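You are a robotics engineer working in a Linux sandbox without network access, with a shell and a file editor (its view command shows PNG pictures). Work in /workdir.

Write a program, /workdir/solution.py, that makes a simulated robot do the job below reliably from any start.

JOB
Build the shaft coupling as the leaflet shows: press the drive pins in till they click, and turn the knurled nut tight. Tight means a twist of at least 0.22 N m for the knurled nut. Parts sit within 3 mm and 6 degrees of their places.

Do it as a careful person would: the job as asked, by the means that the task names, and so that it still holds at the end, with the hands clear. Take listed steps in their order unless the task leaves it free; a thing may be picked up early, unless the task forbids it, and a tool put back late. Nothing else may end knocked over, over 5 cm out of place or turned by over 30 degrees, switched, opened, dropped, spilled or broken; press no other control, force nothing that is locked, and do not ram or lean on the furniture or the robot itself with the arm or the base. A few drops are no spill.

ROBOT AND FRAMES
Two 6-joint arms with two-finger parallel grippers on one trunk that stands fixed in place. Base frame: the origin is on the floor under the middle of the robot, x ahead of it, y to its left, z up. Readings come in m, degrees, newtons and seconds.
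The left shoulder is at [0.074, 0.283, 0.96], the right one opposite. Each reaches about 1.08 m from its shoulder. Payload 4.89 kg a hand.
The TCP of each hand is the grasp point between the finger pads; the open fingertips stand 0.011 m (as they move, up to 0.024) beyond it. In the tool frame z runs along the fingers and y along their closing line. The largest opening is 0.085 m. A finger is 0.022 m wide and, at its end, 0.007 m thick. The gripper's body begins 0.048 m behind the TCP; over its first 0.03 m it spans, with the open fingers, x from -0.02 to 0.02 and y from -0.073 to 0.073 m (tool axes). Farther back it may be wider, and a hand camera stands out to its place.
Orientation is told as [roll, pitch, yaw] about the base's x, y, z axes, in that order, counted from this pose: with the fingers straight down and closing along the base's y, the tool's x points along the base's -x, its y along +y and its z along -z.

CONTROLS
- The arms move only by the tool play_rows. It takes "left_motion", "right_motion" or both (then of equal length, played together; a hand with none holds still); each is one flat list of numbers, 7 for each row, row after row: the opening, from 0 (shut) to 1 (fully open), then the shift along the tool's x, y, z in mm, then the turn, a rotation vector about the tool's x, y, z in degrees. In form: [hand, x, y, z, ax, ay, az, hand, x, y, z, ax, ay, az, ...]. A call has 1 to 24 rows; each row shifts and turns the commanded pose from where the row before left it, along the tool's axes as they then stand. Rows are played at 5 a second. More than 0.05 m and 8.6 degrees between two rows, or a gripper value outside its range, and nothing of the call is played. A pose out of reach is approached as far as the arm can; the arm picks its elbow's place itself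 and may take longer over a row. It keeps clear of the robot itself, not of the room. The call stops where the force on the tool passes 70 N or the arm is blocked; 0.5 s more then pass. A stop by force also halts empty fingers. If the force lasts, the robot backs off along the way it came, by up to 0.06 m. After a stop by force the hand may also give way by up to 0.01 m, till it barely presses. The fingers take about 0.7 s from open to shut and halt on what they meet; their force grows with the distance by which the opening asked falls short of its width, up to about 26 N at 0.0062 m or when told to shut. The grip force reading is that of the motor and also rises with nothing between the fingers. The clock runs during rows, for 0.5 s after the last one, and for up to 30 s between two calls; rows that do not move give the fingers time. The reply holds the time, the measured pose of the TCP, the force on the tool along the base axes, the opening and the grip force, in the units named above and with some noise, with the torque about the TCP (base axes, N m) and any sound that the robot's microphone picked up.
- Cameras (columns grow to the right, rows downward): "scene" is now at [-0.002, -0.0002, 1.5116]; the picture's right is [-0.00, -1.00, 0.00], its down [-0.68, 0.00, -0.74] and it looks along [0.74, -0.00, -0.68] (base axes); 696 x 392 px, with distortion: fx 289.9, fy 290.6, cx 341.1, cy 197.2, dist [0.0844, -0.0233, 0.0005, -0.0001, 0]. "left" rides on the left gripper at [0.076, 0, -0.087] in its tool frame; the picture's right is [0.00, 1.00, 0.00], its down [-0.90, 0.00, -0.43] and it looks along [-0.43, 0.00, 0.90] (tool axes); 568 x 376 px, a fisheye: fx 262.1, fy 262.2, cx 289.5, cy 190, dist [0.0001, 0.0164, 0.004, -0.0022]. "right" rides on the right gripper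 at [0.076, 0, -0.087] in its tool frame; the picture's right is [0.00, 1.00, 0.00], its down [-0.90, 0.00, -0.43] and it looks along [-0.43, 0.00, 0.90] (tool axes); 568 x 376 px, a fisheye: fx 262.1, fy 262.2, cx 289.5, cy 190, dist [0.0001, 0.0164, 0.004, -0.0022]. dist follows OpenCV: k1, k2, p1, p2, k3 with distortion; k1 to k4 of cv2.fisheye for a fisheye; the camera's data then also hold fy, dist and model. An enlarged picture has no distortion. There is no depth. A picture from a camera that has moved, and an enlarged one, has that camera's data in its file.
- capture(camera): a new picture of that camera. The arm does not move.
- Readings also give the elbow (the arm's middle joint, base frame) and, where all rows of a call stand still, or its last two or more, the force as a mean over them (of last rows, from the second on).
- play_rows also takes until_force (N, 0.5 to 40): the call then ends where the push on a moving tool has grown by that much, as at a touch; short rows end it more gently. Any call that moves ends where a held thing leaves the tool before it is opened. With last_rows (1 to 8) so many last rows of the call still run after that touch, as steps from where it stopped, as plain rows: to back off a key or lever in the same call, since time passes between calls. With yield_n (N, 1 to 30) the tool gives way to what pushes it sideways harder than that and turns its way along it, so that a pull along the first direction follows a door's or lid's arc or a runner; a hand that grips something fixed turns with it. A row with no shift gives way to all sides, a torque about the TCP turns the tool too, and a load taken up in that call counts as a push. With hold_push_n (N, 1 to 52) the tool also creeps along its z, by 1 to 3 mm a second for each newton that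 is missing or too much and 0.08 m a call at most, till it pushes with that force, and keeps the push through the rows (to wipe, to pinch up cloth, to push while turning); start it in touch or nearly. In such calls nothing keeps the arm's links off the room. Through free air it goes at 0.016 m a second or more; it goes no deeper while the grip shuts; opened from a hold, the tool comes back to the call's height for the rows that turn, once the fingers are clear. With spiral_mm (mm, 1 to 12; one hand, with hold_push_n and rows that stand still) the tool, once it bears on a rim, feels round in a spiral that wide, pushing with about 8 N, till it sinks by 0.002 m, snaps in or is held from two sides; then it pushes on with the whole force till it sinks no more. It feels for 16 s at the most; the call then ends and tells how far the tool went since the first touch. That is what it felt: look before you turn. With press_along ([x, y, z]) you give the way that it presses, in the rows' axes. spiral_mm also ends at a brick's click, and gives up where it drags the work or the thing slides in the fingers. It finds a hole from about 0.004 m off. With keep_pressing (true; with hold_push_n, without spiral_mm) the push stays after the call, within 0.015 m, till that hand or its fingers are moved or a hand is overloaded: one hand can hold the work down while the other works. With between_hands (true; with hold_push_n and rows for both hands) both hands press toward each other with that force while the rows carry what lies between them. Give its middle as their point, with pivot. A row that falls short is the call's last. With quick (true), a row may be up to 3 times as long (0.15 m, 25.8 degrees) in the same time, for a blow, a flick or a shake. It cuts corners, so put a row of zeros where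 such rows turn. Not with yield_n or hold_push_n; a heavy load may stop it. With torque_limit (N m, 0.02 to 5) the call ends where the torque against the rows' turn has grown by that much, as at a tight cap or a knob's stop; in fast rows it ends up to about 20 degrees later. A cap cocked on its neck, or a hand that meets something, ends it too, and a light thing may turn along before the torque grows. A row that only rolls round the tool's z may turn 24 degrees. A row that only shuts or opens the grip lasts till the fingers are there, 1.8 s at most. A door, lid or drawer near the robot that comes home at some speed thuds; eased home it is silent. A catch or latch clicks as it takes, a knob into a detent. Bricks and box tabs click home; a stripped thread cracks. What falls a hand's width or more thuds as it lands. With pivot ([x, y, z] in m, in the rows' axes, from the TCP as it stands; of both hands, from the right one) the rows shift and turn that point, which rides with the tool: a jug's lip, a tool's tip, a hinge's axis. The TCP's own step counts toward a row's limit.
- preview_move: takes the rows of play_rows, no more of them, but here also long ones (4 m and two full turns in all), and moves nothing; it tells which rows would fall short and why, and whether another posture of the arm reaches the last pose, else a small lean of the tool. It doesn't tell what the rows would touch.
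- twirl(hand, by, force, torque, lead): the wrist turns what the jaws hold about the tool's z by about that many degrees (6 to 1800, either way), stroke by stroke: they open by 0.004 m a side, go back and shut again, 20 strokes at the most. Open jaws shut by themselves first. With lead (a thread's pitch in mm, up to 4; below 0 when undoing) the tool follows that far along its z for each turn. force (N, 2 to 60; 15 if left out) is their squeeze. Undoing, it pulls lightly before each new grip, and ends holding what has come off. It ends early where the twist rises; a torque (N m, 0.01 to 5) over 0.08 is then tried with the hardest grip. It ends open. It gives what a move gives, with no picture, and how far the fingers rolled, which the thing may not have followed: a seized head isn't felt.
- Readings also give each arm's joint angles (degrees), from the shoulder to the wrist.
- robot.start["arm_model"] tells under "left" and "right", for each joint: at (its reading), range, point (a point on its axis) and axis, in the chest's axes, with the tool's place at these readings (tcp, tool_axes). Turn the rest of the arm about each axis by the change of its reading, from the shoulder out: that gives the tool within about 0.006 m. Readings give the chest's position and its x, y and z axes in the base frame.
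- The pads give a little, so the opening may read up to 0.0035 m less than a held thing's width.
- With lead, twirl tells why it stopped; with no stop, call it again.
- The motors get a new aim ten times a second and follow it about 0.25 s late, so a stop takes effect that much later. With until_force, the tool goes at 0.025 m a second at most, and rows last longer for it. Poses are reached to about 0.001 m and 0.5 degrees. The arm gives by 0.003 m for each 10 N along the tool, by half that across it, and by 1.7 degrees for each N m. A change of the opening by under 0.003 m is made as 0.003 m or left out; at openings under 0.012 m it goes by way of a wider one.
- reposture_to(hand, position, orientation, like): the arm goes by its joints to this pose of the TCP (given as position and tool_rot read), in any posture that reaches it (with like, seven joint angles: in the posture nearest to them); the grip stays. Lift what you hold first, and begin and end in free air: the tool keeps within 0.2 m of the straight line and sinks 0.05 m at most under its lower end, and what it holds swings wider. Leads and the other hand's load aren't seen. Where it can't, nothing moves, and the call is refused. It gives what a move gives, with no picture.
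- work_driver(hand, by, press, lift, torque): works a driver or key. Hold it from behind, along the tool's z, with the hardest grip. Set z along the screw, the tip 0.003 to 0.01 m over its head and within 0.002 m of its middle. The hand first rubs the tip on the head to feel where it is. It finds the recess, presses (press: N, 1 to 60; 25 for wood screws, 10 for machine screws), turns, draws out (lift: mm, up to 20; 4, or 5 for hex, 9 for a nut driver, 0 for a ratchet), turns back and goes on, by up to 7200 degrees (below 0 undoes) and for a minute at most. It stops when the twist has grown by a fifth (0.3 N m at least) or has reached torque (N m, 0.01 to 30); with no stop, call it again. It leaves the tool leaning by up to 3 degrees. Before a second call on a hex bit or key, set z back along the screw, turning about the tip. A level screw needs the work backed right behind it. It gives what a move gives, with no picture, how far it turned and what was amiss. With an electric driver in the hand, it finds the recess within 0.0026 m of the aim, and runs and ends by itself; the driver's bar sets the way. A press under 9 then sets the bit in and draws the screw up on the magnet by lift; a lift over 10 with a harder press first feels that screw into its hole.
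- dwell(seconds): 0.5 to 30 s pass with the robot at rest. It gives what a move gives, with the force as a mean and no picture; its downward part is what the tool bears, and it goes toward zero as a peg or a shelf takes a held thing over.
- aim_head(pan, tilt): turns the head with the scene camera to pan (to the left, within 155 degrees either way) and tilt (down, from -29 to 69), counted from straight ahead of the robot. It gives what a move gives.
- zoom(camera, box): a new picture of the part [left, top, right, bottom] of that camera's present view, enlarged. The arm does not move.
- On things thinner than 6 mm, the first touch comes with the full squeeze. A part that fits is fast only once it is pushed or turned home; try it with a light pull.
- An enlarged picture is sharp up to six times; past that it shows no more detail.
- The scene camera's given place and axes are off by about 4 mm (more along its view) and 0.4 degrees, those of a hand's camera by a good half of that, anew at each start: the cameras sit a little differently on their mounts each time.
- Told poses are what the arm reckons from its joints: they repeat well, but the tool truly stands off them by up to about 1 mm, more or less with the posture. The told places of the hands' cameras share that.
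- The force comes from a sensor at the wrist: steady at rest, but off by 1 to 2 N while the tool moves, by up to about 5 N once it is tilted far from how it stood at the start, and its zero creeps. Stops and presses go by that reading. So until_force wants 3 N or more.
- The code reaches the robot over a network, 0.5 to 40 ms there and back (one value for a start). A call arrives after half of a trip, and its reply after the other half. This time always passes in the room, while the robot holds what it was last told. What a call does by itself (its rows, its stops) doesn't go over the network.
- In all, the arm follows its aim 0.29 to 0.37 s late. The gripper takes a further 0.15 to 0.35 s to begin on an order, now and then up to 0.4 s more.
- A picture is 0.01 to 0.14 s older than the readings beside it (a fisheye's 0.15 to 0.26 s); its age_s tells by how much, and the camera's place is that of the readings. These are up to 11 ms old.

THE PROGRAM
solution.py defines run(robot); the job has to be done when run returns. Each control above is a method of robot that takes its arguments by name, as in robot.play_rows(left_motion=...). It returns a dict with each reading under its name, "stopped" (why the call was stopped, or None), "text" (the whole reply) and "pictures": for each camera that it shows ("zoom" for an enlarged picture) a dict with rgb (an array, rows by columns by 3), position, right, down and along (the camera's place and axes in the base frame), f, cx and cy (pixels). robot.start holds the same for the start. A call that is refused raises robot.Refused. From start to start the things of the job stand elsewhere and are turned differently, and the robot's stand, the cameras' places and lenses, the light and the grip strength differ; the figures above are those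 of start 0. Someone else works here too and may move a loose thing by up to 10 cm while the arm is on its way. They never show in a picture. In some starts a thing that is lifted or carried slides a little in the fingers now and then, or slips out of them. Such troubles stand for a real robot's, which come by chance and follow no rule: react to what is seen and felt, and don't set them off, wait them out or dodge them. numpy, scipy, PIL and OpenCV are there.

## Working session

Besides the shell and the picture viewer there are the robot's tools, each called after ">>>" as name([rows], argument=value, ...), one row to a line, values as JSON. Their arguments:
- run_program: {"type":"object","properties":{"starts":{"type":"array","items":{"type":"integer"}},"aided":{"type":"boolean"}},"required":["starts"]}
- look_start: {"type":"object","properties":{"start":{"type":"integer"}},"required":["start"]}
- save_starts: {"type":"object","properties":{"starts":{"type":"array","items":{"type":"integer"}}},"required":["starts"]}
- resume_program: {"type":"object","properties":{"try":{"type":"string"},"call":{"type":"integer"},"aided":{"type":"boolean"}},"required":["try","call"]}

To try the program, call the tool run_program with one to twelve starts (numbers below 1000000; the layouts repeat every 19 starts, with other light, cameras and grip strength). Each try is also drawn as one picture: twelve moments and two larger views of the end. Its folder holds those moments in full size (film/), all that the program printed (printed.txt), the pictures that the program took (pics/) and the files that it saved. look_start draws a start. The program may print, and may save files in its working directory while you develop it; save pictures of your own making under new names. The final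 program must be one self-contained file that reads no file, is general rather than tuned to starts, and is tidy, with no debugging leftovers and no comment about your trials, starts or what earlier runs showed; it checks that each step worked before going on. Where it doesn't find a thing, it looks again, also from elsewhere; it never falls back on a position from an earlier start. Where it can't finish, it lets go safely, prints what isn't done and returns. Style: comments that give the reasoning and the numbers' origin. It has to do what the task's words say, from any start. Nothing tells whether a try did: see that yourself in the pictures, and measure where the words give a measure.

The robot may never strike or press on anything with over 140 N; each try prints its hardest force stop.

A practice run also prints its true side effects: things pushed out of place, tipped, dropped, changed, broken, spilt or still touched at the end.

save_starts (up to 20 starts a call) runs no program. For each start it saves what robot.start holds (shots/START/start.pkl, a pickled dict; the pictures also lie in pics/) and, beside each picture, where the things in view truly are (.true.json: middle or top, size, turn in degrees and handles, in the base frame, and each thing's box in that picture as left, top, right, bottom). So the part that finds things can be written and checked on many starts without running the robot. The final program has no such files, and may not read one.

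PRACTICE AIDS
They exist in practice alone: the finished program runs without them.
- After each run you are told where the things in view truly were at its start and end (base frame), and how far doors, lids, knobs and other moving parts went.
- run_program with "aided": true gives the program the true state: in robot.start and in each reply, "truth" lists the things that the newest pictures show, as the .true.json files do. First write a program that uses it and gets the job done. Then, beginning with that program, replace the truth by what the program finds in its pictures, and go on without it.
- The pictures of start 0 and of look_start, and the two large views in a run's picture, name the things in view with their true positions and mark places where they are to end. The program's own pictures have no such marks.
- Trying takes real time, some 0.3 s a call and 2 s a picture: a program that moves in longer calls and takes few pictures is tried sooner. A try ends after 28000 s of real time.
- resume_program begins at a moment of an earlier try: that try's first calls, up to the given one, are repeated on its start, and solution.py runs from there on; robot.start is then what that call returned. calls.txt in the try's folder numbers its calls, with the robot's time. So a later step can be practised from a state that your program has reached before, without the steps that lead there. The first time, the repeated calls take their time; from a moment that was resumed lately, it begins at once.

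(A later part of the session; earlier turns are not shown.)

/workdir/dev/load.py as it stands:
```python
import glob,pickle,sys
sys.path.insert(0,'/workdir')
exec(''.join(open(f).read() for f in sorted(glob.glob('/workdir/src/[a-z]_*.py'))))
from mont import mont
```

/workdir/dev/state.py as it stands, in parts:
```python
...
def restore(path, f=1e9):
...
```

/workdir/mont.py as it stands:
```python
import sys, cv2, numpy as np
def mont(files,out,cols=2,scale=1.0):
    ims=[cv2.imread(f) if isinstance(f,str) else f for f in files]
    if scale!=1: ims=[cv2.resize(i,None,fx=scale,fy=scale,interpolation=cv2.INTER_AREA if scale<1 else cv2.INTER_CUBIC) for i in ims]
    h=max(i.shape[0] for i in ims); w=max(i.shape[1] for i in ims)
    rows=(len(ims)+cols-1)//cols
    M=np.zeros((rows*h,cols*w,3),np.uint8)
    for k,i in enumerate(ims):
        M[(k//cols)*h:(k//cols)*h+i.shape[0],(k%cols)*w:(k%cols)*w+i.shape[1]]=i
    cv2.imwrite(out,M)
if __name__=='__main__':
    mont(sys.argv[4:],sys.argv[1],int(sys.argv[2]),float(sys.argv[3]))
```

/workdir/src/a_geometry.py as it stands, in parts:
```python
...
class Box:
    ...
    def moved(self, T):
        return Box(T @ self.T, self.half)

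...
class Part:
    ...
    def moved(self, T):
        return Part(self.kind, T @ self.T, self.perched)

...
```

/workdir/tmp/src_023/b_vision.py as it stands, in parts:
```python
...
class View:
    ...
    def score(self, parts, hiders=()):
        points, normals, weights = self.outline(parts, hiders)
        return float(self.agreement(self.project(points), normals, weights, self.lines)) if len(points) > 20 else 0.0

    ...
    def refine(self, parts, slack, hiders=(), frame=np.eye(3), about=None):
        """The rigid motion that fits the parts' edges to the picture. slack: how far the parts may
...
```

>>> run_program(starts=[312,313,314,315,316,317,318,319,322,326,329,333])

```text
start 312: the program ran to its end; ended at 862 s after 397 calls; force stops 0; side effects: none; picture: runs/025_start312/film.png
truly, at the start (base frame, m): rubber bush middle [0.664, 0.319, 0.751], turned -45.0 degrees; rubber bush middle [0.647, 0.368, 0.751], turned 134.0 degrees; rubber bush middle [0.637, 0.155, 0.751], turned 89.0 degrees; rubber bush middle [0.712, 0.31, 0.751], turned 100.0 degrees; rubber bush middle [0.748, 0.518, 0.751], turned 83.0 degrees; rubber bush middle [0.67, 0.429, 0.751], turned -22.0 degrees; spacer ring middle [0.639, 0.001, 0.745], turned 92.0 degrees; hub flange middle [0.843, -0.177, 0.758], turned -86.0 degrees; collared bush middle [0.675, -0.273, 0.759], turned 39.0 degrees; thick washer middle [0.818, -0.057, 0.744], turned -62.0 degrees; drive pin middle [0.693, 0.263, 0.76], turned 135.0 degrees; drive pin middle [0.738, 0.184, 0.764], turned 167.0 degrees; drive pin middle [0.952, 0.357, 0.76], turned -66.0 degrees; drive pin middle [0.892, 0.226, 0.76], turned -97.0 degrees; drive pin middle [0.609, 0.24, 0.76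], turned 21.0 degrees; drive pin middle [0.624, 0.064, 0.76], turned 111.0 degrees
truly, at the end (base frame, m): rubber bush middle [0.78, 0.056, 0.777], turned -56.0 degrees; rubber bush middle [0.78, 0.144, 0.777], turned 172.0 degrees; rubber bush middle [0.818, 0.078, 0.777], turned 97.0 degrees; rubber bush middle [0.742, 0.122, 0.777], turned 98.0 degrees; rubber bush middle [0.818, 0.122, 0.777], turned 55.0 degrees; rubber bush middle [0.742, 0.078, 0.777], turned -56.0 degrees; spacer ring middle [0.78, 0.1, 0.767], turned -172.0 degrees; hub flange middle [0.78, 0.1, 0.79], turned -90.0 degrees; collared bush middle [0.78, 0.1, 0.797], turned 68.0 degrees; thick washer middle [0.78, 0.1, 0.82], turned -47.0 degrees; drive pin middle [0.818, 0.078, 0.77], turned 119.0 degrees; drive pin middle [0.742, 0.078, 0.77], turned 106.0 degrees; drive pin middle [0.742, 0.122, 0.77], turned -81.0 degrees; drive pin middle [0.78, 0.144, 0.77], turned -112.0 degrees; drive pin middle [0.78, 0.056, 0.77], turned -24.0 degrees; drive pin middle [0.818, 0.122, 0.77], turned 111.0 degrees
The coupling is built, and its nut has been turned to 0.33 N m.

start 313: the program ran to its end; ended at 833 s after 395 calls; force stops 0; side effects: none; picture: runs/025_start313/film.png
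truly, at the start (base frame, m): rubber bush middle [0.646, 0.358, 0.751], turned -166.0 degrees; rubber bush middle [0.788, 0.131, 0.751], turned -137.0 degrees; rubber bush middle [0.693, 0.133, 0.751], turned 138.0 degrees; rubber bush middle [0.797, 0.427, 0.751], turned 113.0 degrees; rubber bush middle [0.705, 0.339, 0.751], turned -5.0 degrees; rubber bush middle [0.736, 0.296, 0.751], turned 142.0 degrees; spacer ring middle [0.672, -0.159, 0.745], turned 134.0 degrees; hub flange middle [0.707, -0.422, 0.758], turned 79.0 degrees; collared bush middle [0.638, 0.037, 0.759], turned -141.0 degrees; thick washer middle [0.811, -0.212, 0.744], turned -10.0 degrees; drive pin middle [0.888, 0.123, 0.76], turned -55.0 degrees; drive pin middle [0.721, 0.222, 0.76], turned 77.0 degrees; drive pin middle [0.939, 0.247, 0.76], turned 133.0 degrees; drive pin middle [0.838, 0.129, 0.76], turned -106.0 degrees; drive pin middle [0.927, 0.035, 0.76], turned 167.0 degrees; drive pin middle [0.753, 0.185, 0.76], turned -73.0 degrees
truly, at the end (base frame, m): rubber bush middle [0.818, 0.022, 0.777], turned 177.0 degrees; rubber bush middle [0.819, -0.022, 0.777], turned -125.0 degrees; rubber bush middle [0.742, 0.022, 0.777], turned 139.0 degrees; rubber bush middle [0.742, -0.022, 0.777], turned 82.0 degrees; rubber bush middle [0.78, 0.044, 0.777], turned 38.0 degrees; rubber bush middle [0.78, -0.044, 0.777], turned 123.0 degrees; spacer ring middle [0.781, 0.0, 0.767], turned 135.0 degrees; hub flange middle [0.78, 0.0, 0.79], turned 90.0 degrees; collared bush middle [0.78, 0.0, 0.797], turned -141.0 degrees; thick washer middle [0.78, 0.0, 0.82], turned 4.0 degrees; drive pin middle [0.742, -0.022, 0.77], turned -70.0 degrees; drive pin middle [0.78, -0.044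, 0.77], turned 31.0 degrees; drive pin middle [0.742, 0.022, 0.77], turned 118.0 degrees; drive pin middle [0.818, 0.022, 0.77], turned -61.0 degrees; drive pin middle [0.78, 0.044, 0.77], turned 167.0 degrees; drive pin middle [0.818, -0.022, 0.77], turned -88.0 degrees
The coupling is built, and its nut has been turned to 0.33 N m.

start 314: the program ran to its end; ended at 902 s after 405 calls; force stops 0; side effects: none; picture: runs/025_start314/film.png
truly, at the start (base frame, m): rubber bush middle [0.894, 0.087, 0.751], turned 102.0 degrees; rubber bush middle [0.623, -0.047, 0.751], turned 50.0 degrees; rubber bush middle [0.767, 0.295, 0.751], turned 154.0 degrees; rubber bush middle [0.641, 0.144, 0.751], turned 76.0 degrees; rubber bush middle [0.794, 0.381, 0.751], turned 128.0 degrees; rubber bush middle [0.968, 0.134, 0.751], turned 34.0 degrees; spacer ring middle [0.848, -0.414, 0.745], turned -8.0 degrees; hub flange middle [0.883, -0.255, 0.758], turned 179.0 degrees; collared bush middle [0.638, -0.106, 0.759], turned -142.0 degrees; thick washer middle [0.691, -0.255, 0.744], turned -43.0 degrees; drive pin middle [0.828, 0.306, 0.747], turned -154.0 degrees; drive pin middle [0.784, 0.089, 0.76], turned 69.0 degrees; drive pin middle [0.702, 0.241, 0.76], turned -131.0 degrees; drive pin middle [0.726, 0.097, 0.76], turned 10.0 degrees; drive pin middle [0.948, -0.024, 0.76], turned 176.0 degrees; drive pin middle [0.924, -0.07, 0.76], turned -37.0 degrees
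truly, at the end (base frame, m): rubber bush middle [0.818, -0.072, 0.777], turned 29.0 degrees; rubber bush middle [0.78, -0.094, 0.777], turned 4.0 degrees; rubber bush middle [0.742, -0.072, 0.777], turned -165.0 degrees; rubber bush middle [0.818, -0.028, 0.777], turned 44.0 degrees; rubber bush middle [0.742, -0.028, 0.777], turned 103.0 degrees; rubber bush middle [0.78, -0.006, 0.777], turned 22.0 degrees; spacer ring middle [0.78, -0.05, 0.767], turned -12.0 degrees; hub flange middle [0.78, -0.05, 0.79], turned -150.0 degrees; collared bush middle [0.78, -0.05, 0.797], turned -142.0 degrees; thick washer middle [0.78, -0.05, 0.82], turned -29.0 degrees; drive pin middle [0.742, -0.072, 0.77], turned 27.0 degrees; drive pin middle [0.818, -0.072, 0.77], turned 128.0 degrees; drive pin middle [0.78, -0.006, 0.77], turned -160.0 degrees; drive pin middle [0.818, -0.028, 0.77], turned -51.0 degrees; drive pin middle [0.78, -0.094, 0.77], turned -169.0 degrees; drive pin middle [0.742, -0.028, 0.77], turned -67.0 degrees
The coupling is built, and its nut has been turned to 0.33 N m.

start 315: the program ran to its end; ended at 874 s after 411 calls; force stops 0; side effects: none; picture: runs/025_start315/film.png
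truly, at the start (base frame, m): rubber bush middle [0.645, 0.161, 0.751], turned 48.0 degrees; rubber bush middle [0.846, 0.25, 0.751], turned -111.0 degrees; rubber bush middle [1.024, 0.352, 0.751], turned -8.0 degrees; rubber bush middle [0.976, 0.332, 0.751], turned -54.0 degrees; rubber bush middle [0.685, 0.094, 0.751], turned 101.0 degrees; rubber bush middle [0.692, 0.396, 0.751], turned -178.0 degrees; spacer ring middle [0.786, -0.044, 0.745], turned -22.0 degrees; hub flange middle [0.927, -0.118, 0.758], turned -22.0 degrees; collared bush middle [0.999, 0.111, 0.759], turned -114.0 degrees; thick washer middle [0.664, -0.151, 0.744], turned -11.0 degrees; drive pin middle [0.747, 0.376, 0.76], turned 108.0 degrees; drive pin middle [0.723, 0.239, 0.76], turned -8.0 degrees; drive pin middle [0.688, 0.168, 0.76], turned 128.0 degrees; drive pin middle [0.782, 0.281, 0.76], turned -6.0 degrees; drive pin middle [0.704, 0.326, 0.76], turned -38.0 degrees; drive pin middle [0.919, 0.516, 0.76], turned -68.0 degrees
truly, at the end (base frame, m): rubber bush middle [0.792, 0.078, 0.777], turned 35.0 degrees; rubber bush middle [0.831, 0.144, 0.777], turned -128.0 degrees; rubber bush middle [0.792, 0.122, 0.777], turned -24.0 degrees; rubber bush middle [0.868, 0.078, 0.777], turned -102.0 degrees; rubber bush middle [0.868, 0.122, 0.777], turned 74.0 degrees; rubber bush middle [0.83, 0.056, 0.777], turned 97.0 degrees; spacer ring middle [0.831, 0.1, 0.767], turned -39.0 degrees; hub flange middle [0.83, 0.1, 0.79], turned -30.0 degrees; collared bush middle [0.83, 0.1, 0.797], turned -112.0 degrees; thick washer middle [0.83, 0.1, 0.82], turned 4.0 degrees; drive pin middle [0.83, 0.144, 0.77], turned 78.0 degrees; drive pin middle [0.868, 0.122, 0.77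], turned 37.0 degrees; drive pin middle [0.792, 0.078, 0.77], turned 128.0 degrees; drive pin middle [0.868, 0.078, 0.77], turned -21.0 degrees; drive pin middle [0.792, 0.122, 0.77], turned -23.0 degrees; drive pin middle [0.83, 0.056, 0.77], turned -113.0 degrees
The coupling is built, and its nut has been turned to 0.33 N m.

start 316: the program ran to its end; ended at 1298 s after 558 calls; force stops 0; side effects: none; picture: runs/025_start316/film.png
truly, at the start (base frame, m): rubber bush middle [0.664, 0.245, 0.751], turned 91.0 degrees; rubber bush middle [0.814, 0.249, 0.751], turned -179.0 degrees; rubber bush middle [0.946, 0.088, 0.751], turned -76.0 degrees; rubber bush middle [0.958, 0.205, 0.751], turned 29.0 degrees; rubber bush middle [0.781, 0.457, 0.751], turned 155.0 degrees; rubber bush middle [0.963, 0.442, 0.751], turned -82.0 degrees; spacer ring middle [0.691, 0.165, 0.745], turned -15.0 degrees; hub flange middle [0.883, -0.096, 0.758], turned -130.0 degrees; collared bush middle [0.793, -0.304, 0.759], turned 138.0 degrees; thick washer middle [0.884, -0.308, 0.744], turned -161.0 degrees; drive pin middle [0.723, 0.41, 0.76], turned 105.0 degrees; drive pin middle [0.951, 0.248, 0.76], turned -128.0 degrees; drive pin middle [0.79, 0.335, 0.76], turned -170.0 degrees; drive pin middle [0.99, 0.163, 0.76], turned -62.0 degrees; drive pin middle [0.824, 0.502, 0.76], turned -76.0 degrees; drive pin middle [0.694, 0.093, 0.747], turned -112.0 degrees
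truly, at the end (base frame, m): rubber bush middle [0.868, 0.078, 0.777], turned 97.0 degrees; rubber bush middle [0.83, 0.144, 0.777], turned -172.0 degrees; rubber bush middle [0.868, 0.122, 0.777], turned -135.0 degrees; rubber bush middle [0.792, 0.122, 0.777], turned 27.0 degrees; rubber bush middle [0.792, 0.078, 0.777], turned 111.0 degrees; rubber bush middle [0.83, 0.056, 0.777], turned -53.0 degrees; spacer ring middle [0.83, 0.1, 0.767], turned -45.0 degrees; hub flange middle [0.83, 0.1, 0.79], turned -150.0 degrees; collared bush middle [0.83, 0.1, 0.797], turned -75.0 degrees; thick washer middle [0.83, 0.1, 0.82], turned -161.0 degrees; drive pin middle [0.868, 0.078, 0.77], turned -101.0 degrees; drive pin middle [0.83, 0.144, 0.77], turned -129.0 degrees; drive pin middle [0.83, 0.056, 0.77], turned 143.0 degrees; drive pin middle [0.792, 0.122, 0.77], turned -62.0 degrees; drive pin middle [0.792, 0.078, 0.77], turned -77.0 degrees; drive pin middle [0.868, 0.122, 0.77], turned 43.0 degrees
The coupling is built, and its nut has been turned to 0.33 N m.

start 317: the program ran to its end; ended at 862 s after 394 calls; force stops 0; side effects: none; picture: runs/025_start317/film.png
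truly, at the start (base frame, m): rubber bush middle [0.64, 0.165, 0.751], turned -60.0 degrees; rubber bush middle [0.688, 0.115, 0.751], turned -146.0 degrees; rubber bush middle [0.945, 0.261, 0.751], turned 87.0 degrees; rubber bush middle [0.912, -0.058, 0.751], turned -58.0 degrees; rubber bush middle [0.937, -0.002, 0.751], turned -106.0 degrees; rubber bush middle [0.607, 0.252, 0.751], turned 110.0 degrees; spacer ring middle [0.635, -0.096, 0.745], turned -41.0 degrees; hub flange middle [0.708, -0.272, 0.758], turned 140.0 degrees; collared bush middle [0.853, -0.238, 0.759], turned 74.0 degrees; thick washer middle [0.759, -0.514, 0.744], turned 62.0 degrees; drive pin middle [0.747, 0.162, 0.76], turned 78.0 degrees; drive pin middle [0.866, 0.092, 0.76], turned 154.0 degrees; drive pin middle [0.703, 0.158, 0.76], turned 62.0 degrees; drive pin middle [0.679, 0.343, 0.76], turned -136.0 degrees; drive pin middle [0.687, 0.248, 0.76], turned -120.0 degrees; drive pin middle [0.621, 0.011, 0.76], turned 118.0 degrees
truly, at the end (base frame, m): rubber bush middle [0.781, -0.094, 0.777], turned -91.0 degrees; rubber bush middle [0.818, -0.072, 0.777], turned -118.0 degrees; rubber bush middle [0.742, -0.028, 0.777], turned 75.0 degrees; rubber bush middle [0.819, -0.028, 0.777], turned -76.0 degrees; rubber bush middle [0.742, -0.072, 0.777], turned -106.0 degrees; rubber bush middle [0.781, -0.006, 0.777], turned 60.0 degrees; spacer ring middle [0.78, -0.05, 0.767], turned -24.0 degrees; hub flange middle [0.78, -0.05, 0.79], turned 149.0 degrees; collared bush middle [0.78, -0.05, 0.797], turned 89.0 degrees; thick washer middle [0.781, -0.051, 0.82], turned 91.0 degrees; drive pin middle [0.742, -0.072, 0.77], turned 4.0 degrees; drive pin middle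 [0.78, -0.094, 0.77], turned 170.0 degrees; drive pin middle [0.818, -0.028, 0.77], turned 47.0 degrees; drive pin middle [0.742, -0.028, 0.77], turned -150.0 degrees; drive pin middle [0.78, -0.006, 0.77], turned -165.0 degrees; drive pin middle [0.818, -0.072, 0.77], turned 27.0 degrees
The coupling is built, and its nut has been turned to 0.33 N m.

start 318: the program ran to its end; ended at 890 s after 407 calls; force stops 0; side effects: none; picture: runs/025_start318/film.png
truly, at the start (base frame, m): rubber bush middle [0.83, 0.316, 0.751], turned -100.0 degrees; rubber bush middle [0.77, 0.221, 0.751], turned 125.0 degrees; rubber bush middle [0.691, 0.053, 0.751], turned -178.0 degrees; rubber bush middle [0.675, 0.25, 0.751], turned 66.0 degrees; rubber bush middle [1.013, 0.224, 0.751], turned -16.0 degrees; rubber bush middle [0.991, 0.002, 0.751], turned 76.0 degrees; spacer ring middle [0.782, 0.153, 0.745], turned -27.0 degrees; hub flange middle [0.909, -0.345, 0.758], turned 151.0 degrees; collared bush middle [0.855, -0.203, 0.759], turned 160.0 degrees; thick washer middle [0.697, -0.303, 0.744], turned -16.0 degrees; drive pin middle [0.723, -0.008, 0.76], turned -36.0 degrees; drive pin middle [0.984, 0.183, 0.76], turned 129.0 degrees; drive pin middle [0.759, 0.31, 0.76], turned -162.0 degrees; drive pin middle [0.667, 0.187, 0.76], turned 166.0 degrees; drive pin middle [0.686, 0.008, 0.76], turned -85.0 degrees; drive pin middle [0.81, 0.09, 0.76], turned 34.0 degrees
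truly, at the end (base frame, m): rubber bush middle [0.792, -0.028, 0.777], turned -98.0 degrees; rubber bush middle [0.868, -0.072, 0.777], turned 169.0 degrees; rubber bush middle [0.868, -0.028, 0.777], turned 125.0 degrees; rubber bush middle [0.83, -0.094, 0.777], turned 94.0 degrees; rubber bush middle [0.83, -0.006, 0.777], turned -76.0 degrees; rubber bush middle [0.792, -0.072, 0.777], turned 66.0 degrees; spacer ring middle [0.83, -0.05, 0.767], turned -15.0 degrees; hub flange middle [0.83, -0.05, 0.79], turned 150.0 degrees; collared bush middle [0.83, -0.05, 0.797], turned 173.0 degrees; thick washer middle [0.83, -0.05, 0.82], turned -1.0 degrees; drive pin middle [0.868, -0.028, 0.77], turned -141.0 degrees; drive pin middle [0.792, -0.028, 0.77], turned 114.0 degrees; drive pin middle [0.83, -0.006, 0.77], turned 137.0 degrees; drive pin middle [0.792, -0.072, 0.77], turned 91.0 degrees; drive pin middle [0.868, -0.072, 0.77], turned -55.0 degrees; drive pin middle [0.83, -0.094, 0.77], turned 34.0 degrees
The coupling is built, and its nut has been turned to 0.33 N m.

start 319: the program ran to its end; ended at 926 s after 434 calls; force stops 0; side effects: none; picture: runs/025_start319/film.png
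truly, at the start (base frame, m): rubber bush middle [0.677, 0.11, 0.751], turned 140.0 degrees; rubber bush middle [0.699, 0.171, 0.751], turned 19.0 degrees; rubber bush middle [0.802, 0.234, 0.751], turned 4.0 degrees; rubber bush middle [0.953, 0.113, 0.751], turned -143.0 degrees; rubber bush middle [1.083, 0.21, 0.751], turned 157.0 degrees; rubber bush middle [1.042, 0.155, 0.751], turned 87.0 degrees; spacer ring middle [0.733, -0.313, 0.745], turned 104.0 degrees; hub flange middle [0.885, -0.362, 0.758], turned 127.0 degrees; collared bush middle [0.956, -0.112, 0.759], turned 76.0 degrees; thick washer middle [0.754, -0.429, 0.744], turned 66.0 degrees; drive pin middle [0.753, 0.23, 0.76], turned 139.0 degrees; drive pin middle [0.785, 0.147, 0.76], turned 65.0 degrees; drive pin middle [0.806, -0.14, 0.748], turned -9.0 degrees; drive pin middle [0.798, 0.304, 0.76], turned -88.0 degrees; drive pin middle [0.834, 0.358, 0.76], turned -89.0 degrees; drive pin middle [0.714, 0.419, 0.76], turned 55.0 degrees
truly, at the end (base frame, m): rubber bush middle [0.868, -0.022, 0.777], turned 135.0 degrees; rubber bush middle [0.83, -0.044, 0.777], turned 29.0 degrees; rubber bush middle [0.868, 0.022, 0.777], turned -8.0 degrees; rubber bush middle [0.792, -0.022, 0.777], turned -101.0 degrees; rubber bush middle [0.83, 0.044, 0.777], turned 111.0 degrees; rubber bush middle [0.792, 0.022, 0.777], turned 91.0 degrees; spacer ring middle [0.83, 0.0, 0.767], turned 150.0 degrees; hub flange middle [0.831, 0.0, 0.79], turned 150.0 degrees; collared bush middle [0.83, 0.0, 0.797], turned 90.0 degrees; thick washer middle [0.83, 0.0, 0.82], turned 97.0 degrees; drive pin middle [0.868, 0.022, 0.77], turned -132.0 degrees; drive pin middle [0.868, -0.022, 0.77],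 turned 36.0 degrees; drive pin middle [0.792, -0.022, 0.77], turned 70.0 degrees; drive pin middle [0.83, -0.044, 0.77], turned -118.0 degrees; drive pin middle [0.83, 0.044, 0.77], turned -149.0 degrees; drive pin middle [0.792, 0.022, 0.77], turned 40.0 degrees
The coupling is built, and its nut has been turned to 0.33 N m.

start 322: the program ran to its end; ended at 930 s after 413 calls; force stops 0; side effects: none; picture: runs/025_start322/film.png
truly, at the start (base frame, m): rubber bush middle [0.687, 0.274, 0.751], turned -63.0 degrees; rubber bush middle [0.883, 0.381, 0.751], turned -60.0 degrees; rubber bush middle [0.683, 0.063, 0.751], turned 125.0 degrees; rubber bush middle [0.679, 0.154, 0.751], turned -92.0 degrees; rubber bush middle [0.777, 0.342, 0.751], turned -1.0 degrees; rubber bush middle [1.004, 0.277, 0.751], turned 15.0 degrees; spacer ring middle [0.824, -0.465, 0.745], turned 134.0 degrees; hub flange middle [0.855, -0.34, 0.758], turned 89.0 degrees; collared bush middle [0.684, -0.25, 0.759], turned 130.0 degrees; thick washer middle [0.877, -0.211, 0.744], turned 108.0 degrees; drive pin middle [0.903, 0.038, 0.764], turned 67.0 degrees; drive pin middle [0.768, 0.124, 0.76], turned 17.0 degrees; drive pin middle [0.948, -0.019, 0.76], turned -153.0 degrees; drive pin middle [0.711, 0.229, 0.76], turned -43.0 degrees; drive pin middle [0.85, 0.087, 0.747], turned -179.0 degrees; drive pin middle [0.755, 0.265, 0.76], turned -42.0 degrees
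truly, at the end (base frame, m): rubber bush middle [0.83, -0.093, 0.777], turned -61.0 degrees; rubber bush middle [0.83, -0.006, 0.777], turned -173.0 degrees; rubber bush middle [0.868, -0.028, 0.777], turned 124.0 degrees; rubber bush middle [0.868, -0.072, 0.777], turned -172.0 degrees; rubber bush middle [0.792, -0.071, 0.777], turned -67.0 degrees; rubber bush middle [0.792, -0.027, 0.777], turned -12.0 degrees; spacer ring middle [0.83, -0.05, 0.767], turned 178.0 degrees; hub flange middle [0.83, -0.049, 0.79], turned 90.0 degrees; collared bush middle [0.83, -0.05, 0.797], turned 147.0 degrees; thick washer middle [0.83, -0.049, 0.82], turned 121.0 degrees; drive pin middle [0.792, -0.072, 0.77], turned 98.0 degrees; drive pin middle [0.868, -0.072, 0.77], turned 78.0 degrees; drive pin middle [0.792, -0.028, 0.77], turned -152.0 degrees; drive pin middle [0.83, -0.094, 0.77], turned -28.0 degrees; drive pin middle [0.83, -0.006, 0.77], turned -4.0 degrees; drive pin middle [0.868, -0.028, 0.77], turned -57.0 degrees
The coupling is built, and its nut has been turned to 0.33 N m.

start 326: the program ran to its end; ended at 970 s after 440 calls; force stops 0; side effects: none; picture: runs/025_start326/film.png
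truly, at the start (base frame, m): rubber bush middle [0.688, 0.102, 0.751], turned 64.0 degrees; rubber bush middle [0.637, 0.031, 0.751], turned 65.0 degrees; rubber bush middle [0.881, 0.083, 0.751], turned -39.0 degrees; rubber bush middle [0.881, -0.03, 0.751], turned -155.0 degrees; rubber bush middle [0.642, -0.014, 0.751], turned 63.0 degrees; rubber bush middle [0.961, -0.111, 0.751], turned -150.0 degrees; spacer ring middle [0.73, -0.208, 0.745], turned 27.0 degrees; hub flange middle [0.874, -0.245, 0.758], turned -4.0 degrees; collared bush middle [0.746, -0.309, 0.759], turned -57.0 degrees; thick washer middle [0.667, -0.277, 0.744], turned 163.0 degrees; drive pin middle [0.93, -0.02, 0.76], turned -137.0 degrees; drive pin middle [0.913, 0.02, 0.748], turned 89.0 degrees; drive pin middle [0.956, 0.195, 0.76], turned 170.0 degrees; drive pin middle [0.914, 0.265, 0.76], turned -3.0 degrees; drive pin middle [0.779, 0.095, 0.747], turned 160.0 degrees; drive pin middle [0.743, 0.297, 0.76], turned 174.0 degrees
truly, at the end (base frame, m): rubber bush middle [0.78, -0.006, 0.777], turned 64.0 degrees; rubber bush middle [0.818, -0.027, 0.777], turned 95.0 degrees; rubber bush middle [0.742, -0.028, 0.777], turned -2.0 degrees; rubber bush middle [0.818, -0.072, 0.777], turned 172.0 degrees; rubber bush middle [0.742, -0.072, 0.777], turned 66.0 degrees; rubber bush middle [0.78, -0.093, 0.777], turned -151.0 degrees; spacer ring middle [0.78, -0.05, 0.767], turned 45.0 degrees; hub flange middle [0.78, -0.05, 0.79], turned -30.0 degrees; collared bush middle [0.78, -0.05, 0.797], turned -43.0 degrees; thick washer middle [0.78, -0.05, 0.82], turned 179.0 degrees; drive pin middle [0.78, -0.094, 0.77], turned -124.0 degrees; drive pin middle [0.742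, -0.072, 0.77], turned 44.0 degrees; drive pin middle [0.78, -0.006, 0.77], turned 125.0 degrees; drive pin middle [0.818, -0.072, 0.77], turned 78.0 degrees; drive pin middle [0.742, -0.028, 0.77], turned 27.0 degrees; drive pin middle [0.818, -0.028, 0.77], turned 84.0 degrees
The coupling is built, and its nut has been turned to 0.33 N m.

start 329: the program ran to its end; ended at 1108 s after 518 calls; force stops 0; side effects: none; picture: runs/025_start329/film.png
truly, at the start (base frame, m): rubber bush middle [0.859, 0.454, 0.751], turned -87.0 degrees; rubber bush middle [0.731, 0.017, 0.751], turned 134.0 degrees; rubber bush middle [1.024, 0.055, 0.751], turned 167.0 degrees; rubber bush middle [0.941, 0.411, 0.751], turned -101.0 degrees; rubber bush middle [0.717, 0.08, 0.751], turned -97.0 degrees; rubber bush middle [0.729, 0.261, 0.751], turned 159.0 degrees; spacer ring middle [0.893, -0.273, 0.745], turned 72.0 degrees; hub flange middle [0.918, -0.157, 0.758], turned -101.0 degrees; collared bush middle [0.758, -0.074, 0.759], turned 179.0 degrees; thick washer middle [0.748, -0.324, 0.744], turned -178.0 degrees; drive pin middle [1.031, -0.026, 0.76], turned 132.0 degrees; drive pin middle [0.901, 0.422, 0.76], turned 3.0 degrees; drive pin middle [1.028, 0.307, 0.76], turned -154.0 degrees; drive pin middle [0.774, 0.207, 0.76], turned 40.0 degrees; drive pin middle [0.72, 0.158, 0.76], turned 21.0 degrees; drive pin middle [0.737, 0.351, 0.76], turned -146.0 degrees
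truly, at the end (base frame, m): rubber bush middle [0.842, 0.072, 0.777], turned -75.0 degrees; rubber bush middle [0.918, 0.028, 0.777], turned 90.0 degrees; rubber bush middle [0.842, 0.028, 0.777], turned 83.0 degrees; rubber bush middle [0.88, 0.094, 0.777], turned -173.0 degrees; rubber bush middle [0.918, 0.072, 0.777], turned -7.0 degrees; rubber bush middle [0.88, 0.006, 0.777], turned 172.0 degrees; spacer ring middle [0.88, 0.05, 0.767], turned 54.0 degrees; hub flange middle [0.88, 0.05, 0.79], turned -90.0 degrees; collared bush middle [0.88, 0.05, 0.797], turned -167.0 degrees; thick washer middle [0.88, 0.05, 0.82], turned -163.0 degrees; drive pin middle [0.918, 0.028, 0.77], turned 176.0 degrees; drive pin middle [0.842, 0.028, 0.77], turned 19.0 degrees; drive pin middle [0.842, 0.072, 0.77], turned -170.0 degrees; drive pin middle [0.88, 0.006, 0.77], turned 55.0 degrees; drive pin middle [0.918, 0.072, 0.77], turned -68.0 degrees; drive pin middle [0.88, 0.094, 0.77], turned -116.0 degrees
The coupling is built, and its nut has been turned to 0.33 N m.

start 333: the program ran to its end; ended at 927 s after 437 calls; force stops 0; side effects: none; picture: runs/025_start333/film.png
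truly, at the start (base frame, m): rubber bush middle [0.894, 0.087, 0.751], turned 102.0 degrees; rubber bush middle [0.623, -0.047, 0.751], turned 50.0 degrees; rubber bush middle [0.767, 0.295, 0.751], turned 154.0 degrees; rubber bush middle [0.641, 0.144, 0.751], turned 76.0 degrees; rubber bush middle [0.794, 0.381, 0.751], turned 128.0 degrees; rubber bush middle [0.968, 0.134, 0.751], turned 34.0 degrees; spacer ring middle [0.848, -0.414, 0.745], turned -8.0 degrees; hub flange middle [0.883, -0.255, 0.758], turned 179.0 degrees; collared bush middle [0.638, -0.106, 0.759], turned -142.0 degrees; thick washer middle [0.691, -0.255, 0.744], turned -43.0 degrees; drive pin middle [0.828, 0.306, 0.747], turned -154.0 degrees; drive pin middle [0.784, 0.089, 0.76], turned 69.0 degrees; drive pin middle [0.702, 0.241, 0.76], turned -131.0 degrees; drive pin middle [0.726, 0.097, 0.76], turned 10.0 degrees; drive pin middle [0.924, -0.07, 0.76], turned -37.0 degrees; knurled nut middle [0.732, -0.38, 0.748], turned 40.0 degrees
truly, at the end (base frame, m): rubber bush middle [0.819, -0.072, 0.777], turned 133.0 degrees; rubber bush middle [0.818, -0.028, 0.777], turned -42.0 degrees; rubber bush middle [0.742, -0.072, 0.777], turned 44.0 degrees; rubber bush middle [0.78, -0.094, 0.777], turned 75.0 degrees; rubber bush middle [0.742, -0.028, 0.777], turned 105.0 degrees; rubber bush middle [0.78, -0.006, 0.777], turned 22.0 degrees; spacer ring middle [0.78, -0.05, 0.767], turned -11.0 degrees; hub flange middle [0.78, -0.05, 0.79], turned -150.0 degrees; collared bush middle [0.78, -0.05, 0.797], turned -143.0 degrees; thick washer middle [0.78, -0.05, 0.82], turned -29.0 degrees; drive pin middle [0.742, -0.072, 0.77], turned 27.0 degrees; drive pin middle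 [0.818, -0.072, 0.77], turned 129.0 degrees; drive pin middle [0.78, -0.006, 0.77], turned -160.0 degrees; drive pin middle [0.818, -0.028, 0.77], turned -50.0 degrees; drive pin middle [0.742, -0.028, 0.77], turned 161.0 degrees; drive pin middle [0.78, -0.094, 0.77], turned 8.0 degrees
The coupling is built, and its nut has been turned to 0.33 N m.
```

```bash
cd /workdir; cp solution.py tmp/solution_025.py; python3 dev/summary.py 25 > tmp/s25.txt; cut -c1-150 tmp/s25.txt; for d in runs/025_start*; do grep -E "twirl|inspect" $d/log.txt | tail -2 | cut -d']' -f2- | tr '\n' ' '; echo; done
```

```text
##### 025_start312 layout 8 [394 853s The coupling is built, and its nut has been turned to 0.33 N m.
   [284 474s] == spacer ring left tilt 0 cost 6.1 [0.639 0.001 
     [286 482s] not there
     [356 618s] == knurled nut right tilt 20 cost 2.8 [0.919 0.03 0.748] SPOT [ 0.64 -0.065 0.74 ]
##### 025_start313 layout 9 [392 824s The coupling is built, and its nut has been turned to 0.33 N m.
   [223 381s] == rubber bush left tilt 0 cost 0.7 [0.737 0.295 
     [225 385s] not there
##### 025_start314 layout 10 [402 892s The coupling is built, and its nut has been turned to 0.33 N m.
     [39 80s] scene [6, 6, 1, 1, 1, 1, 1] [('drive pin',  ([0.827, 0.307, 0.747]),  ([-0.04, 1. , -0.09]))] strange []
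     [39 80s] == drive pin left tilt -50 cost 6.3 [0.827 0.307 0.747] 
     [59 123s] inspect 0.68 [ 0.1 -0.1 1.4]
   [182 355s] == rubber bush left tilt 0 cost 0.8 [0.791 0.381 
     [208 397s] * play_rows stopped in row 3 (left hand): the held thing left the tool;  [] []
     [209 397s] held 0.89 [-0.3 0. 18.1] [-0.1 0. -0. ]
##### 025_start315 layout 11 [408 865s The coupling is built, and its nut has been turned to 0.33 N m.
     [366 627s] == knurled nut right tilt 0 cost 1.4 [ 0.72 -0.219 0.748] SPOT [ 0.7 -0.065 0.74 ]
##### 025_start316 layout 12 [555 1288s The coupling is built, and its nut has been turned to 0.33 N m.
     [39 76s] scene [6, 6, 1, 1, 1, 1, 1] [('drive pin',  ([0.693, 0.091, 0.747]),  ([-0.99, -0.08, -0.09]))] strange []
     [39 76s] == drive pin right tilt -50 cost 5.8 [0.693 0.091 0.747] 
     [46 94s] * play_rows stopped in row 6 (right hand): the held thing left the tool;  [] []
     [46 94s] LOST at [0.67 0.093 0.811]
     [51 102s] around [8, 6, 1, 1, 1, 1, 0] [('drive pin',  ([0.68 , 0.089, 0.747]),  ([-0.99, -0.11, -0.09])), ('drive pin',  ([0.9 , 0.618, 0.747]),
     [51 102s] == drive pin left tilt 60 cost 7.4 [0.9 0.618 0.747] 
     [55 118s] not there
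     [56 118s] around [7, 6, 1, 1, 1, 1, 0] [('drive pin',  ([0.68 , 0.089, 0.747]),  ([-0.99, -0.11, -0.09])), ('drive pin',  ([ 1.072, -0.249, 0.747
     [56 118s] == drive pin left tilt -50 cost 6.5 [0.962 0.255 0.747] 
     [74 152s] == drive pin left tilt -50 cost 5.5 [0.68 0.089 0.747] 
     [84 173s] held 0.76 [ 1.3 -0.2 1.4] [0. 3.8 0. ]
   [129 249s] == drive pin left tilt 0 cost 0.4 [0.722 0.408 0.
     [137 268s] * play_rows stopped in row 22 (left hand): the held thing left the tool;  ['heard: thud'] []
     [137 268s] LOST at [0.831 0.057 0.857]
     [142 276s] around [2, 6, 1, 1, 1, 1, 0] [('drive pin',  ([ 1.072, -0.249, 0.747]),  ([ 0.87, -0.48, -0.09])), ('drive pin',  ([ 1.131, -0.521, 0.
     [142 276s] == drive pin right tilt -40 cost 9.2 [ 1.072 -0.249 0.747] SPOT [ 0.701 -0.062 0.749]
     [147 295s] not there
     [148 295s] around [2, 6, 1, 1, 1, 1, 1] [('drive pin',  ([ 1.135, -0.533, 0.747]),  ([ 0.16, -0.98, -0.09])), ('drive pin',  ([ 1.128, -0.065, 0.
     [158 305s] stock 0.45 0.45 [-0.0006 -0.0005 0. ] [0. 0. 0.6]
     [158 305s] scene [2, 6, 1, 1, 1, 1, 1] [('drive pin',  ([ 1.128, -0.065, 0.747]),  ([-0.99, 0.11, -0.09]))] strange []
   [158 305s] == drive pin left tilt 0 cost 0.9 [0.787 0.336 0.
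     [187 353s] stock 0.44 0.44 [-0.0003 -0.0007 0. ] [0. 0. 0.7]
     [187 353s] scene [1, 6, 1, 1, 1, 1, 1] [('drive pin',  ([ 1.128, -0.065, 0.747]),  ([-0.99, 0.11, -0.09]))] strange []
     [190 368s] find [0, 6, 1, 1, 1, 1, 1] [] strange []
     [192 378s] find [0, 6, 1, 1, 1, 1, 1] [] strange []
     [195 392s] find [1, 6, 1, 1, 1, 1, 1] [('drive pin',  ([0.852, 0.081, 0.769]),  ([-0.97, 0.22, -0.12]))] strange [ ([0.87, 0.15, 0.75])]
     [195 392s] == drive pin left tilt 0 cost 5.8 [0.852 0.081 0.769] SPOT [0.765 0.291 0.749]
     [197 408s] not there
     [208 421s] stock 0.45 0.45 [-0.0005 -0.0008 0. ] [0. 0. 0.6]
     [211 435s] find [0, 6, 1, 1, 1, 1, 1] [] strange []
     [213 445s] find [0, 6, 1, 1, 1, 1, 1] [] strange []
     [216 458s] find [1, 6, 1, 1, 1, 1, 1] [('drive pin',  ([0.842, 0.085, 0.774]),  ([0.86, 0.04, 0.51]))] strange [ ([0.87, 0.15, 0.75])]
     [216 458s] == drive pin left tilt -40 cost 13.0 [0.842 0.085 0.774] SPOT [0.765 0.291 0.749]
     [218 474s] not there
     [229 486s] stock 0.45 0.45 [-0.0005 -0.001 0. ] [0. 0. 0.5]
     [232 501s] find [0, 6, 1, 1, 1, 1, 1] [] strange []
     [234 512s] find [0, 6, 1, 1, 1, 1, 1] [] strange []
     [237 526s] find [1, 6, 1, 1, 1, 1, 1] [('drive pin',  ([0.866, 0.083, 0.778]),  ([-0.35, 0.36, 0.87]))] strange [ ([0.87, 0.15, 0.75])]
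     [237 526s] == drive pin left tilt 0 cost 3.7 [0.866 0.083 0.778] SPOT [0.745 0.295 0.739]
     [239 540s] sight any 0.55 [0.851 0.08 0.77 ] [-0.98 0.15 -0.09]
     [239 540s] no plan after sight
     [239 540s] == drive pin left tilt 0 cost 6.6 [0.851 0.08 0.77 ] SPOT [0.765 0.291 0.749]
     [255 583s] == drive pin right tilt -50 cost 7.9 [0.745 0.295 0.747] 
   [407 844s] == spacer ring left tilt 0 cost 6.1 [0.691 0.166 
     [426 879s] inspect 0.52 [ 0.3 -0.1 1.4]
   [449 926s] == collared bush right tilt 10 cost 3.2 [ 0.797 -
     [456 941s] * play_rows stopped in row 6 (right hand): the held thing left the tool;  [] []
     [456 941s] LOST at [ 0.793 -0.304 0.841]
     [461 949s] == collared bush right tilt 110 cost 9.9 [ 0.793 -0.213 0.758] SPOT [ 0.715 -0.091 0.753]
     [516 1056s] == knurled nut right tilt 30 cost 4.0 [ 1.057 -0.236 0.747] SPOT [ 0.7 -0.08 0.739]
##### 025_start317 layout 13 [391 853s The coupling is built, and its nut has been turned to 0.33 N m.
##### 025_start318 layout 14 [404 881s The coupling is built, and its nut has been turned to 0.33 N m.
##### 025_start319 layout 15 [431 916s The coupling is built, and its nut has been turned to 0.33 N m.
     [39 77s] scene [6, 6, 1, 1, 1, 1, 1] [('drive pin',  ([ 0.81 , -0.141, 0.746]),  ([ 0.08, -0.99, -0.09]))] strange []
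   [39 77s] == drive pin right tilt 30 cost 4.2 [ 0.81  -0.141 
     [42 90s] sight known 0.32 [ 0.806 -0.138 0.746] [ 0.01 -1. -0.09]
     [42 90s] sight resting 0.38 [ 0.807 -0.138 0.746] [ 0.01 -1. -0.09]
     [42 90s] sight any 0.31 [ 0.807 -0.137 0.745] [-0. -0.99 -0.12]
     [150 284s] == rubber bush left tilt -40 cost 5.9 [1.083 0.21 0.749] 
   [292 513s] == rubber bush right tilt 0 cost 1.9 [0.677 0.11 
     [294 518s] not there
     [305 526s] stock 0.75 0.75 [0.0001 0.0002 0. ] [ 0. 0. -0.3]
##### 025_start322 layout 18 [410 920s The coupling is built, and its nut has been turned to 0.33 N m.
     [39 79s] scene [6, 6, 1, 1, 1, 1, 1] [('drive pin',  ([0.849, 0.088, 0.747]),  ([ 0.22, 0.97, -0.09]))] strange []
     [39 79s] == drive pin left tilt -60 cost 7.2 [0.849 0.088 0.747] 
     [52 117s] held 0.50 [-0.4 -0.3 2.3] [0.1 1.1 0.2]
   [60 129s] == drive pin left tilt 30 cost 3.0 [ 0.947 -0.02  
     [69 149s] held 0.43 [-0.9 0.7 1.8] [ 0.2 1.9 -0.1]
   [353 663s] == thick washer right tilt 0 cost 1.3 [ 0.877 -0.
     [362 680s] held 0.83 [ 0.4 -0.7 4.7] [-0. -0.8 0. ]
     [373 696s] == knurled nut right tilt 20 cost 2.5 [ 0.998 -0.24 0.747] SPOT [ 0.79 -0.26 0.739]
##### 025_start326 layout 3 [437 961s The coupling is built, and its nut has been turned to 0.33 N m.
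     [39 79s] scene [6, 6, 1, 1, 1, 1, 1] [('drive pin',  ([0.777, 0.094, 0.747]),  ([ 0.22, 0.97, -0.09])), ('drive pin',  ([0.913, 0.021, 0.747]),  
     [39 79s] == drive pin right tilt 125 cost 12.6 [0.913 0.021 0.747] SPOT [ 0.825 -0.379 0.748]
     [42 90s] sight known 0.41 [0.913 0.02 0.747] [ 0.99 -0.05 -0.09]
     [42 90s] sight resting 0.41 [0.913 0.02 0.747] [ 0.99 -0.05 -0.09]
     [42 90s] sight any 0.33 [0.913 0.02 0.746] [ 0.99 -0.05 -0.09]
     [56 121s] == drive pin left tilt -60 cost 7.2 [0.777 0.094 0.747] 
     [78 164s] inspect 0.74 [ 0.3 0. -1.7]
   [120 246s] == drive pin right tilt 20 cost 2.6 [ 0.929 -0.02
     [132 275s] held 0.71 [2. 0.7 7.7] [-0.2 1.2 0.1]
   [239 456s] == rubber bush left tilt 0 cost 1.7 [0.88  0.083 
     [268 507s] * play_rows stopped in row 6 (left hand): the held thing left the tool;  [] []
     [269 507s] held 0.81 [ 1.1 -0. -0. ] [ -0.4 -13.6 0. ]
     [273 512s] inspect 0.66 [ 0.3 0.2 12.4]
     [273 512s] TAMP
##### 025_start329 layout 6 [516 1100s The coupling is built, and its nut has been turned to 0.33 N m.
     [39 78s] == drive pin right tilt -40 cost 5.4 [ 1.027 -0.027 0.76 ] 
     [50 108s] held 0.58 [-10.2 0.6 12.8] [ 0.2 -5.4 0.2]
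     [52 112s] held 0.81 [ 2.5 -0.2 -3.2] [0.1 1.1 0.1]
     [62 125s] inspect 0.74 [ 0.2 -0.1 3.4]
   [158 294s] == rubber bush left tilt 30 cost 4.7 [1.023 0.054
     [182 331s] inspect 0.39 [ 0.4 0.1 14.7]
     [182 331s] TAMP
     [189 341s] inspect 0.63 [0.3 0.1 3.7]
     [199 349s] stock 0.32 0.32 [-0.0006 -0.0004 0. ] [ 0. 0. -0.5]
     [202 364s] find [0, 6, 1, 1, 1, 1, 1] [('rubber bush',  ([0.838, 0.076, 0.793]),  ([-0.26, 0.07, 0.96]))] strange []
     [408 737s] == knurled nut right tilt 20 cost 2.5 [ 0.946 -0.337 0.748] SPOT [0.76 0.22 0.74]
     [416 753s] * play_rows stopped in row 9 (right hand): the held thing left the tool;  [] []
     [416 753s] LOST at [ 0.896 -0.194 0.86 ]
     [421 761s] == knurled nut right tilt 20 cost 2.5 [ 0.911 -0.311 0.748] SPOT [0.76 0.22 0.74]
   [439 792s] == knurled nut left tilt 0 cost 2.5 [0.76  0.22  
     [455 827s] NOT IN
     [456 828s] PUT ASIDE
     [462 846s] == knurled nut left tilt 125 cost 11.3 [0.805 0.492 0.748] SPOT [0.783 0.491 0.756]
     [479 876s] == knurled nut left tilt 30 cost 3.8 [0.775 0.49 0.756] SPOT [0.775 0.46 0.74 ]
   [495 903s] == knurled nut left tilt 0 cost 1.9 [0.775 0.46  
     [516 1100s] * play_rows [] ['nd (1 is at the shoulder); short by 0.013 m and 0.0 degrees)']
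##### 025_start333 layout 10 [434 918s The coupling is built, and its nut has been turned to 0.33 N m.
     [39 78s] scene [6, 6, 1, 1, 1, 1, 1] [('drive pin',  ([0.828, 0.307, 0.747]),  ([-0.03, 1. , -0.09]))] strange []
     [39 78s] == drive pin left tilt -50 cost 6.3 [0.828 0.307 0.747] 
   [181 344s] == rubber bush left tilt 0 cost 0.8 [0.792 0.381 
     [202 378s] held 0.76 [-2.1 -0. 2.1] [-0.1 -1.3 0. ]
     [215 394s] inspect 0.66 [-0.3 -0.1 10.1]
     [215 394s] TAMP
 twirl 278.0 the twist at the wrist rose to the torque asked for  inspect 0.62 [-0.3  0.3  0.1] 
 twirl 203.0 the twist at the wrist rose to the torque asked for  inspect 0.60 [-0.6  0.2  0.4] 
 twirl 181.0 the twist at the wrist rose to the torque asked for  inspect 0.55 [-0.5 -0.3  0.3] 
 twirl 255.0 the twist at the wrist rose to the torque asked for  inspect 0.58 [-0.6  0.2  0.3] 
 twirl 284.0 the twist at the wrist rose to the torque asked for  inspect 0.57 [-0.3  0.2  0.2] 
 twirl 104.0 the twist at the wrist rose to the torque asked for  inspect 0.62 [-0.6  0.1  0.5] 
 twirl 227.0 the twist at the wrist rose to the torque asked for  inspect 0.58 [-0.3 -0.2  0.4] 
 twirl 129.0 the twist at the wrist rose to the torque asked for  inspect 0.53 [0.  0.3 0.1] 
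 twirl 226.0 the twist at the wrist rose to the torque asked for  inspect 0.55 [-0.3 -0.4 -0. ] 
 twirl 301.0 the twist at the wrist rose to the torque asked for  inspect 0.57 [-0.4  0.4  0.5] 
 twirl 181.0 the twist at the wrist rose to the torque asked for  inspect 0.65 [-0.5 -0.   0.3] 
 twirl 201.0 the twist at the wrist rose to the torque asked for  inspect 0.56 [-0.4 -0.1  0.1] 
```

```bash
cd /workdir; d=runs/025_start316; sed -n '/^\[19[0-9] /,/^\[240 /p' $d/log.txt | grep -v "inspect\|coupling" | cut -c1-150 | head -30; python3 mont.py tmp/m.png 3 0.9 $d/v0051_*.jpg $d/v0142_*.jpg $d/v0195_*.jpg $d/v0197_*.jpg $d/v0218_*.jpg $d/v0239_*.jpg; cat > tmp/t2.py <<'EOF'
exec(open('dev/state.py').read())
out=[]
for d in sorted(glob.glob('runs/02[2345]_*')):
    f=sorted(glob.glob(d+'/s*_scene.pkl'))[0]; job,v=restore(f); b=job.bench
    out.append((round(v.score([b.base.moved(v.refine([b.base],(2,2,0,0,0,2)))]),2),d[5:]))
print(sorted(out)[:8],np.median([o[0] for o in out]),len(out))
EOF
python3 tmp/t2.py
```

```text
[190 368s] find [0, 6, 1, 1, 1, 1, 1] [] strange []
[192 378s] find [0, 6, 1, 1, 1, 1, 1] [] strange []
[195 392s] find [1, 6, 1, 1, 1, 1, 1] [('drive pin', array([0.852, 0.081, 0.769]), array([-0.97,  0.22, -0.12]))] strange [array([0.87, 0.15, 0.75])]
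[195 392s] == drive pin left tilt 0 cost 5.8 [0.852 0.081 0.769] SPOT [0.765 0.291 0.749]
[197 408s] not there
[198 408s] around [0, 6, 1, 1, 1, 1, 1] [] strange []
[208 421s] stock 0.45 0.45 [-0.0005 -0.0008  0.    ] [0.  0.  0.6]
[208 421s] scene [0, 6, 1, 1, 1, 1, 1] [] strange []
[211 435s] find [0, 6, 1, 1, 1, 1, 1] [] strange []
[213 445s] find [0, 6, 1, 1, 1, 1, 1] [] strange []
[216 458s] find [1, 6, 1, 1, 1, 1, 1] [('drive pin', array([0.842, 0.085, 0.774]), array([0.86, 0.04, 0.51]))] strange [array([0.87, 0.15, 0.75])]
[216 458s] == drive pin left tilt -40 cost 13.0 [0.842 0.085 0.774] SPOT [0.765 0.291 0.749]
[218 474s] not there
[219 474s] around [0, 6, 1, 1, 1, 1, 1] [] strange []
[229 486s] stock 0.45 0.45 [-0.0005 -0.001   0.    ] [0.  0.  0.5]
[229 486s] scene [0, 6, 1, 1, 1, 1, 1] [] strange []
[232 501s] find [0, 6, 1, 1, 1, 1, 1] [] strange []
[234 512s] find [0, 6, 1, 1, 1, 1, 1] [] strange []
[237 526s] find [1, 6, 1, 1, 1, 1, 1] [('drive pin', array([0.866, 0.083, 0.778]), array([-0.35,  0.36,  0.87]))] strange [array([0.87, 0.15, 0.75])]
[237 526s] == drive pin left tilt 0 cost 3.7 [0.866 0.083 0.778] SPOT [0.745 0.295 0.739]
[239 540s] sight any 0.55 [0.851 0.08  0.77 ] [-0.98  0.15 -0.09]
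[239 540s] seen [-14.2  -3.5  -8.4] 
[239 540s] no plan after sight
[239 540s] == drive pin left tilt 0 cost 6.6 [0.851 0.08  0.77 ] SPOT [0.765 0.291 0.749]
[241 557s] sight known 0.52 [0.852 0.079 0.769] [-0.98  0.15 -0.09]
[241 557s] seen [ 0.1 -0.1 -1. ] 
[245 565s] gripped 0.0156 31.5 [-0.2  0.4 -0.4] [-0.5  0.5  0.3]
[249 573s] held 0.63 [ 0.4 -0.  -0.3] [0.1 0.1 0. ]
[255 583s] == drive pin right tilt -50 cost 7.9 [0.745 0.295 0.747] 
[259 597s] sight known 0.69 [0.745 0.294 0.747] [-0.98  0.15 -0.09]
[(0.45, '024_start307'), (0.49, '024_start302'), (0.51, '022_start212'), (0.51, '025_start315'), (0.52, '024_start306'), (0.53, '022_start218'), (0.53, '023_start218'), (0.54, '022_start213')] 0.57 44
```

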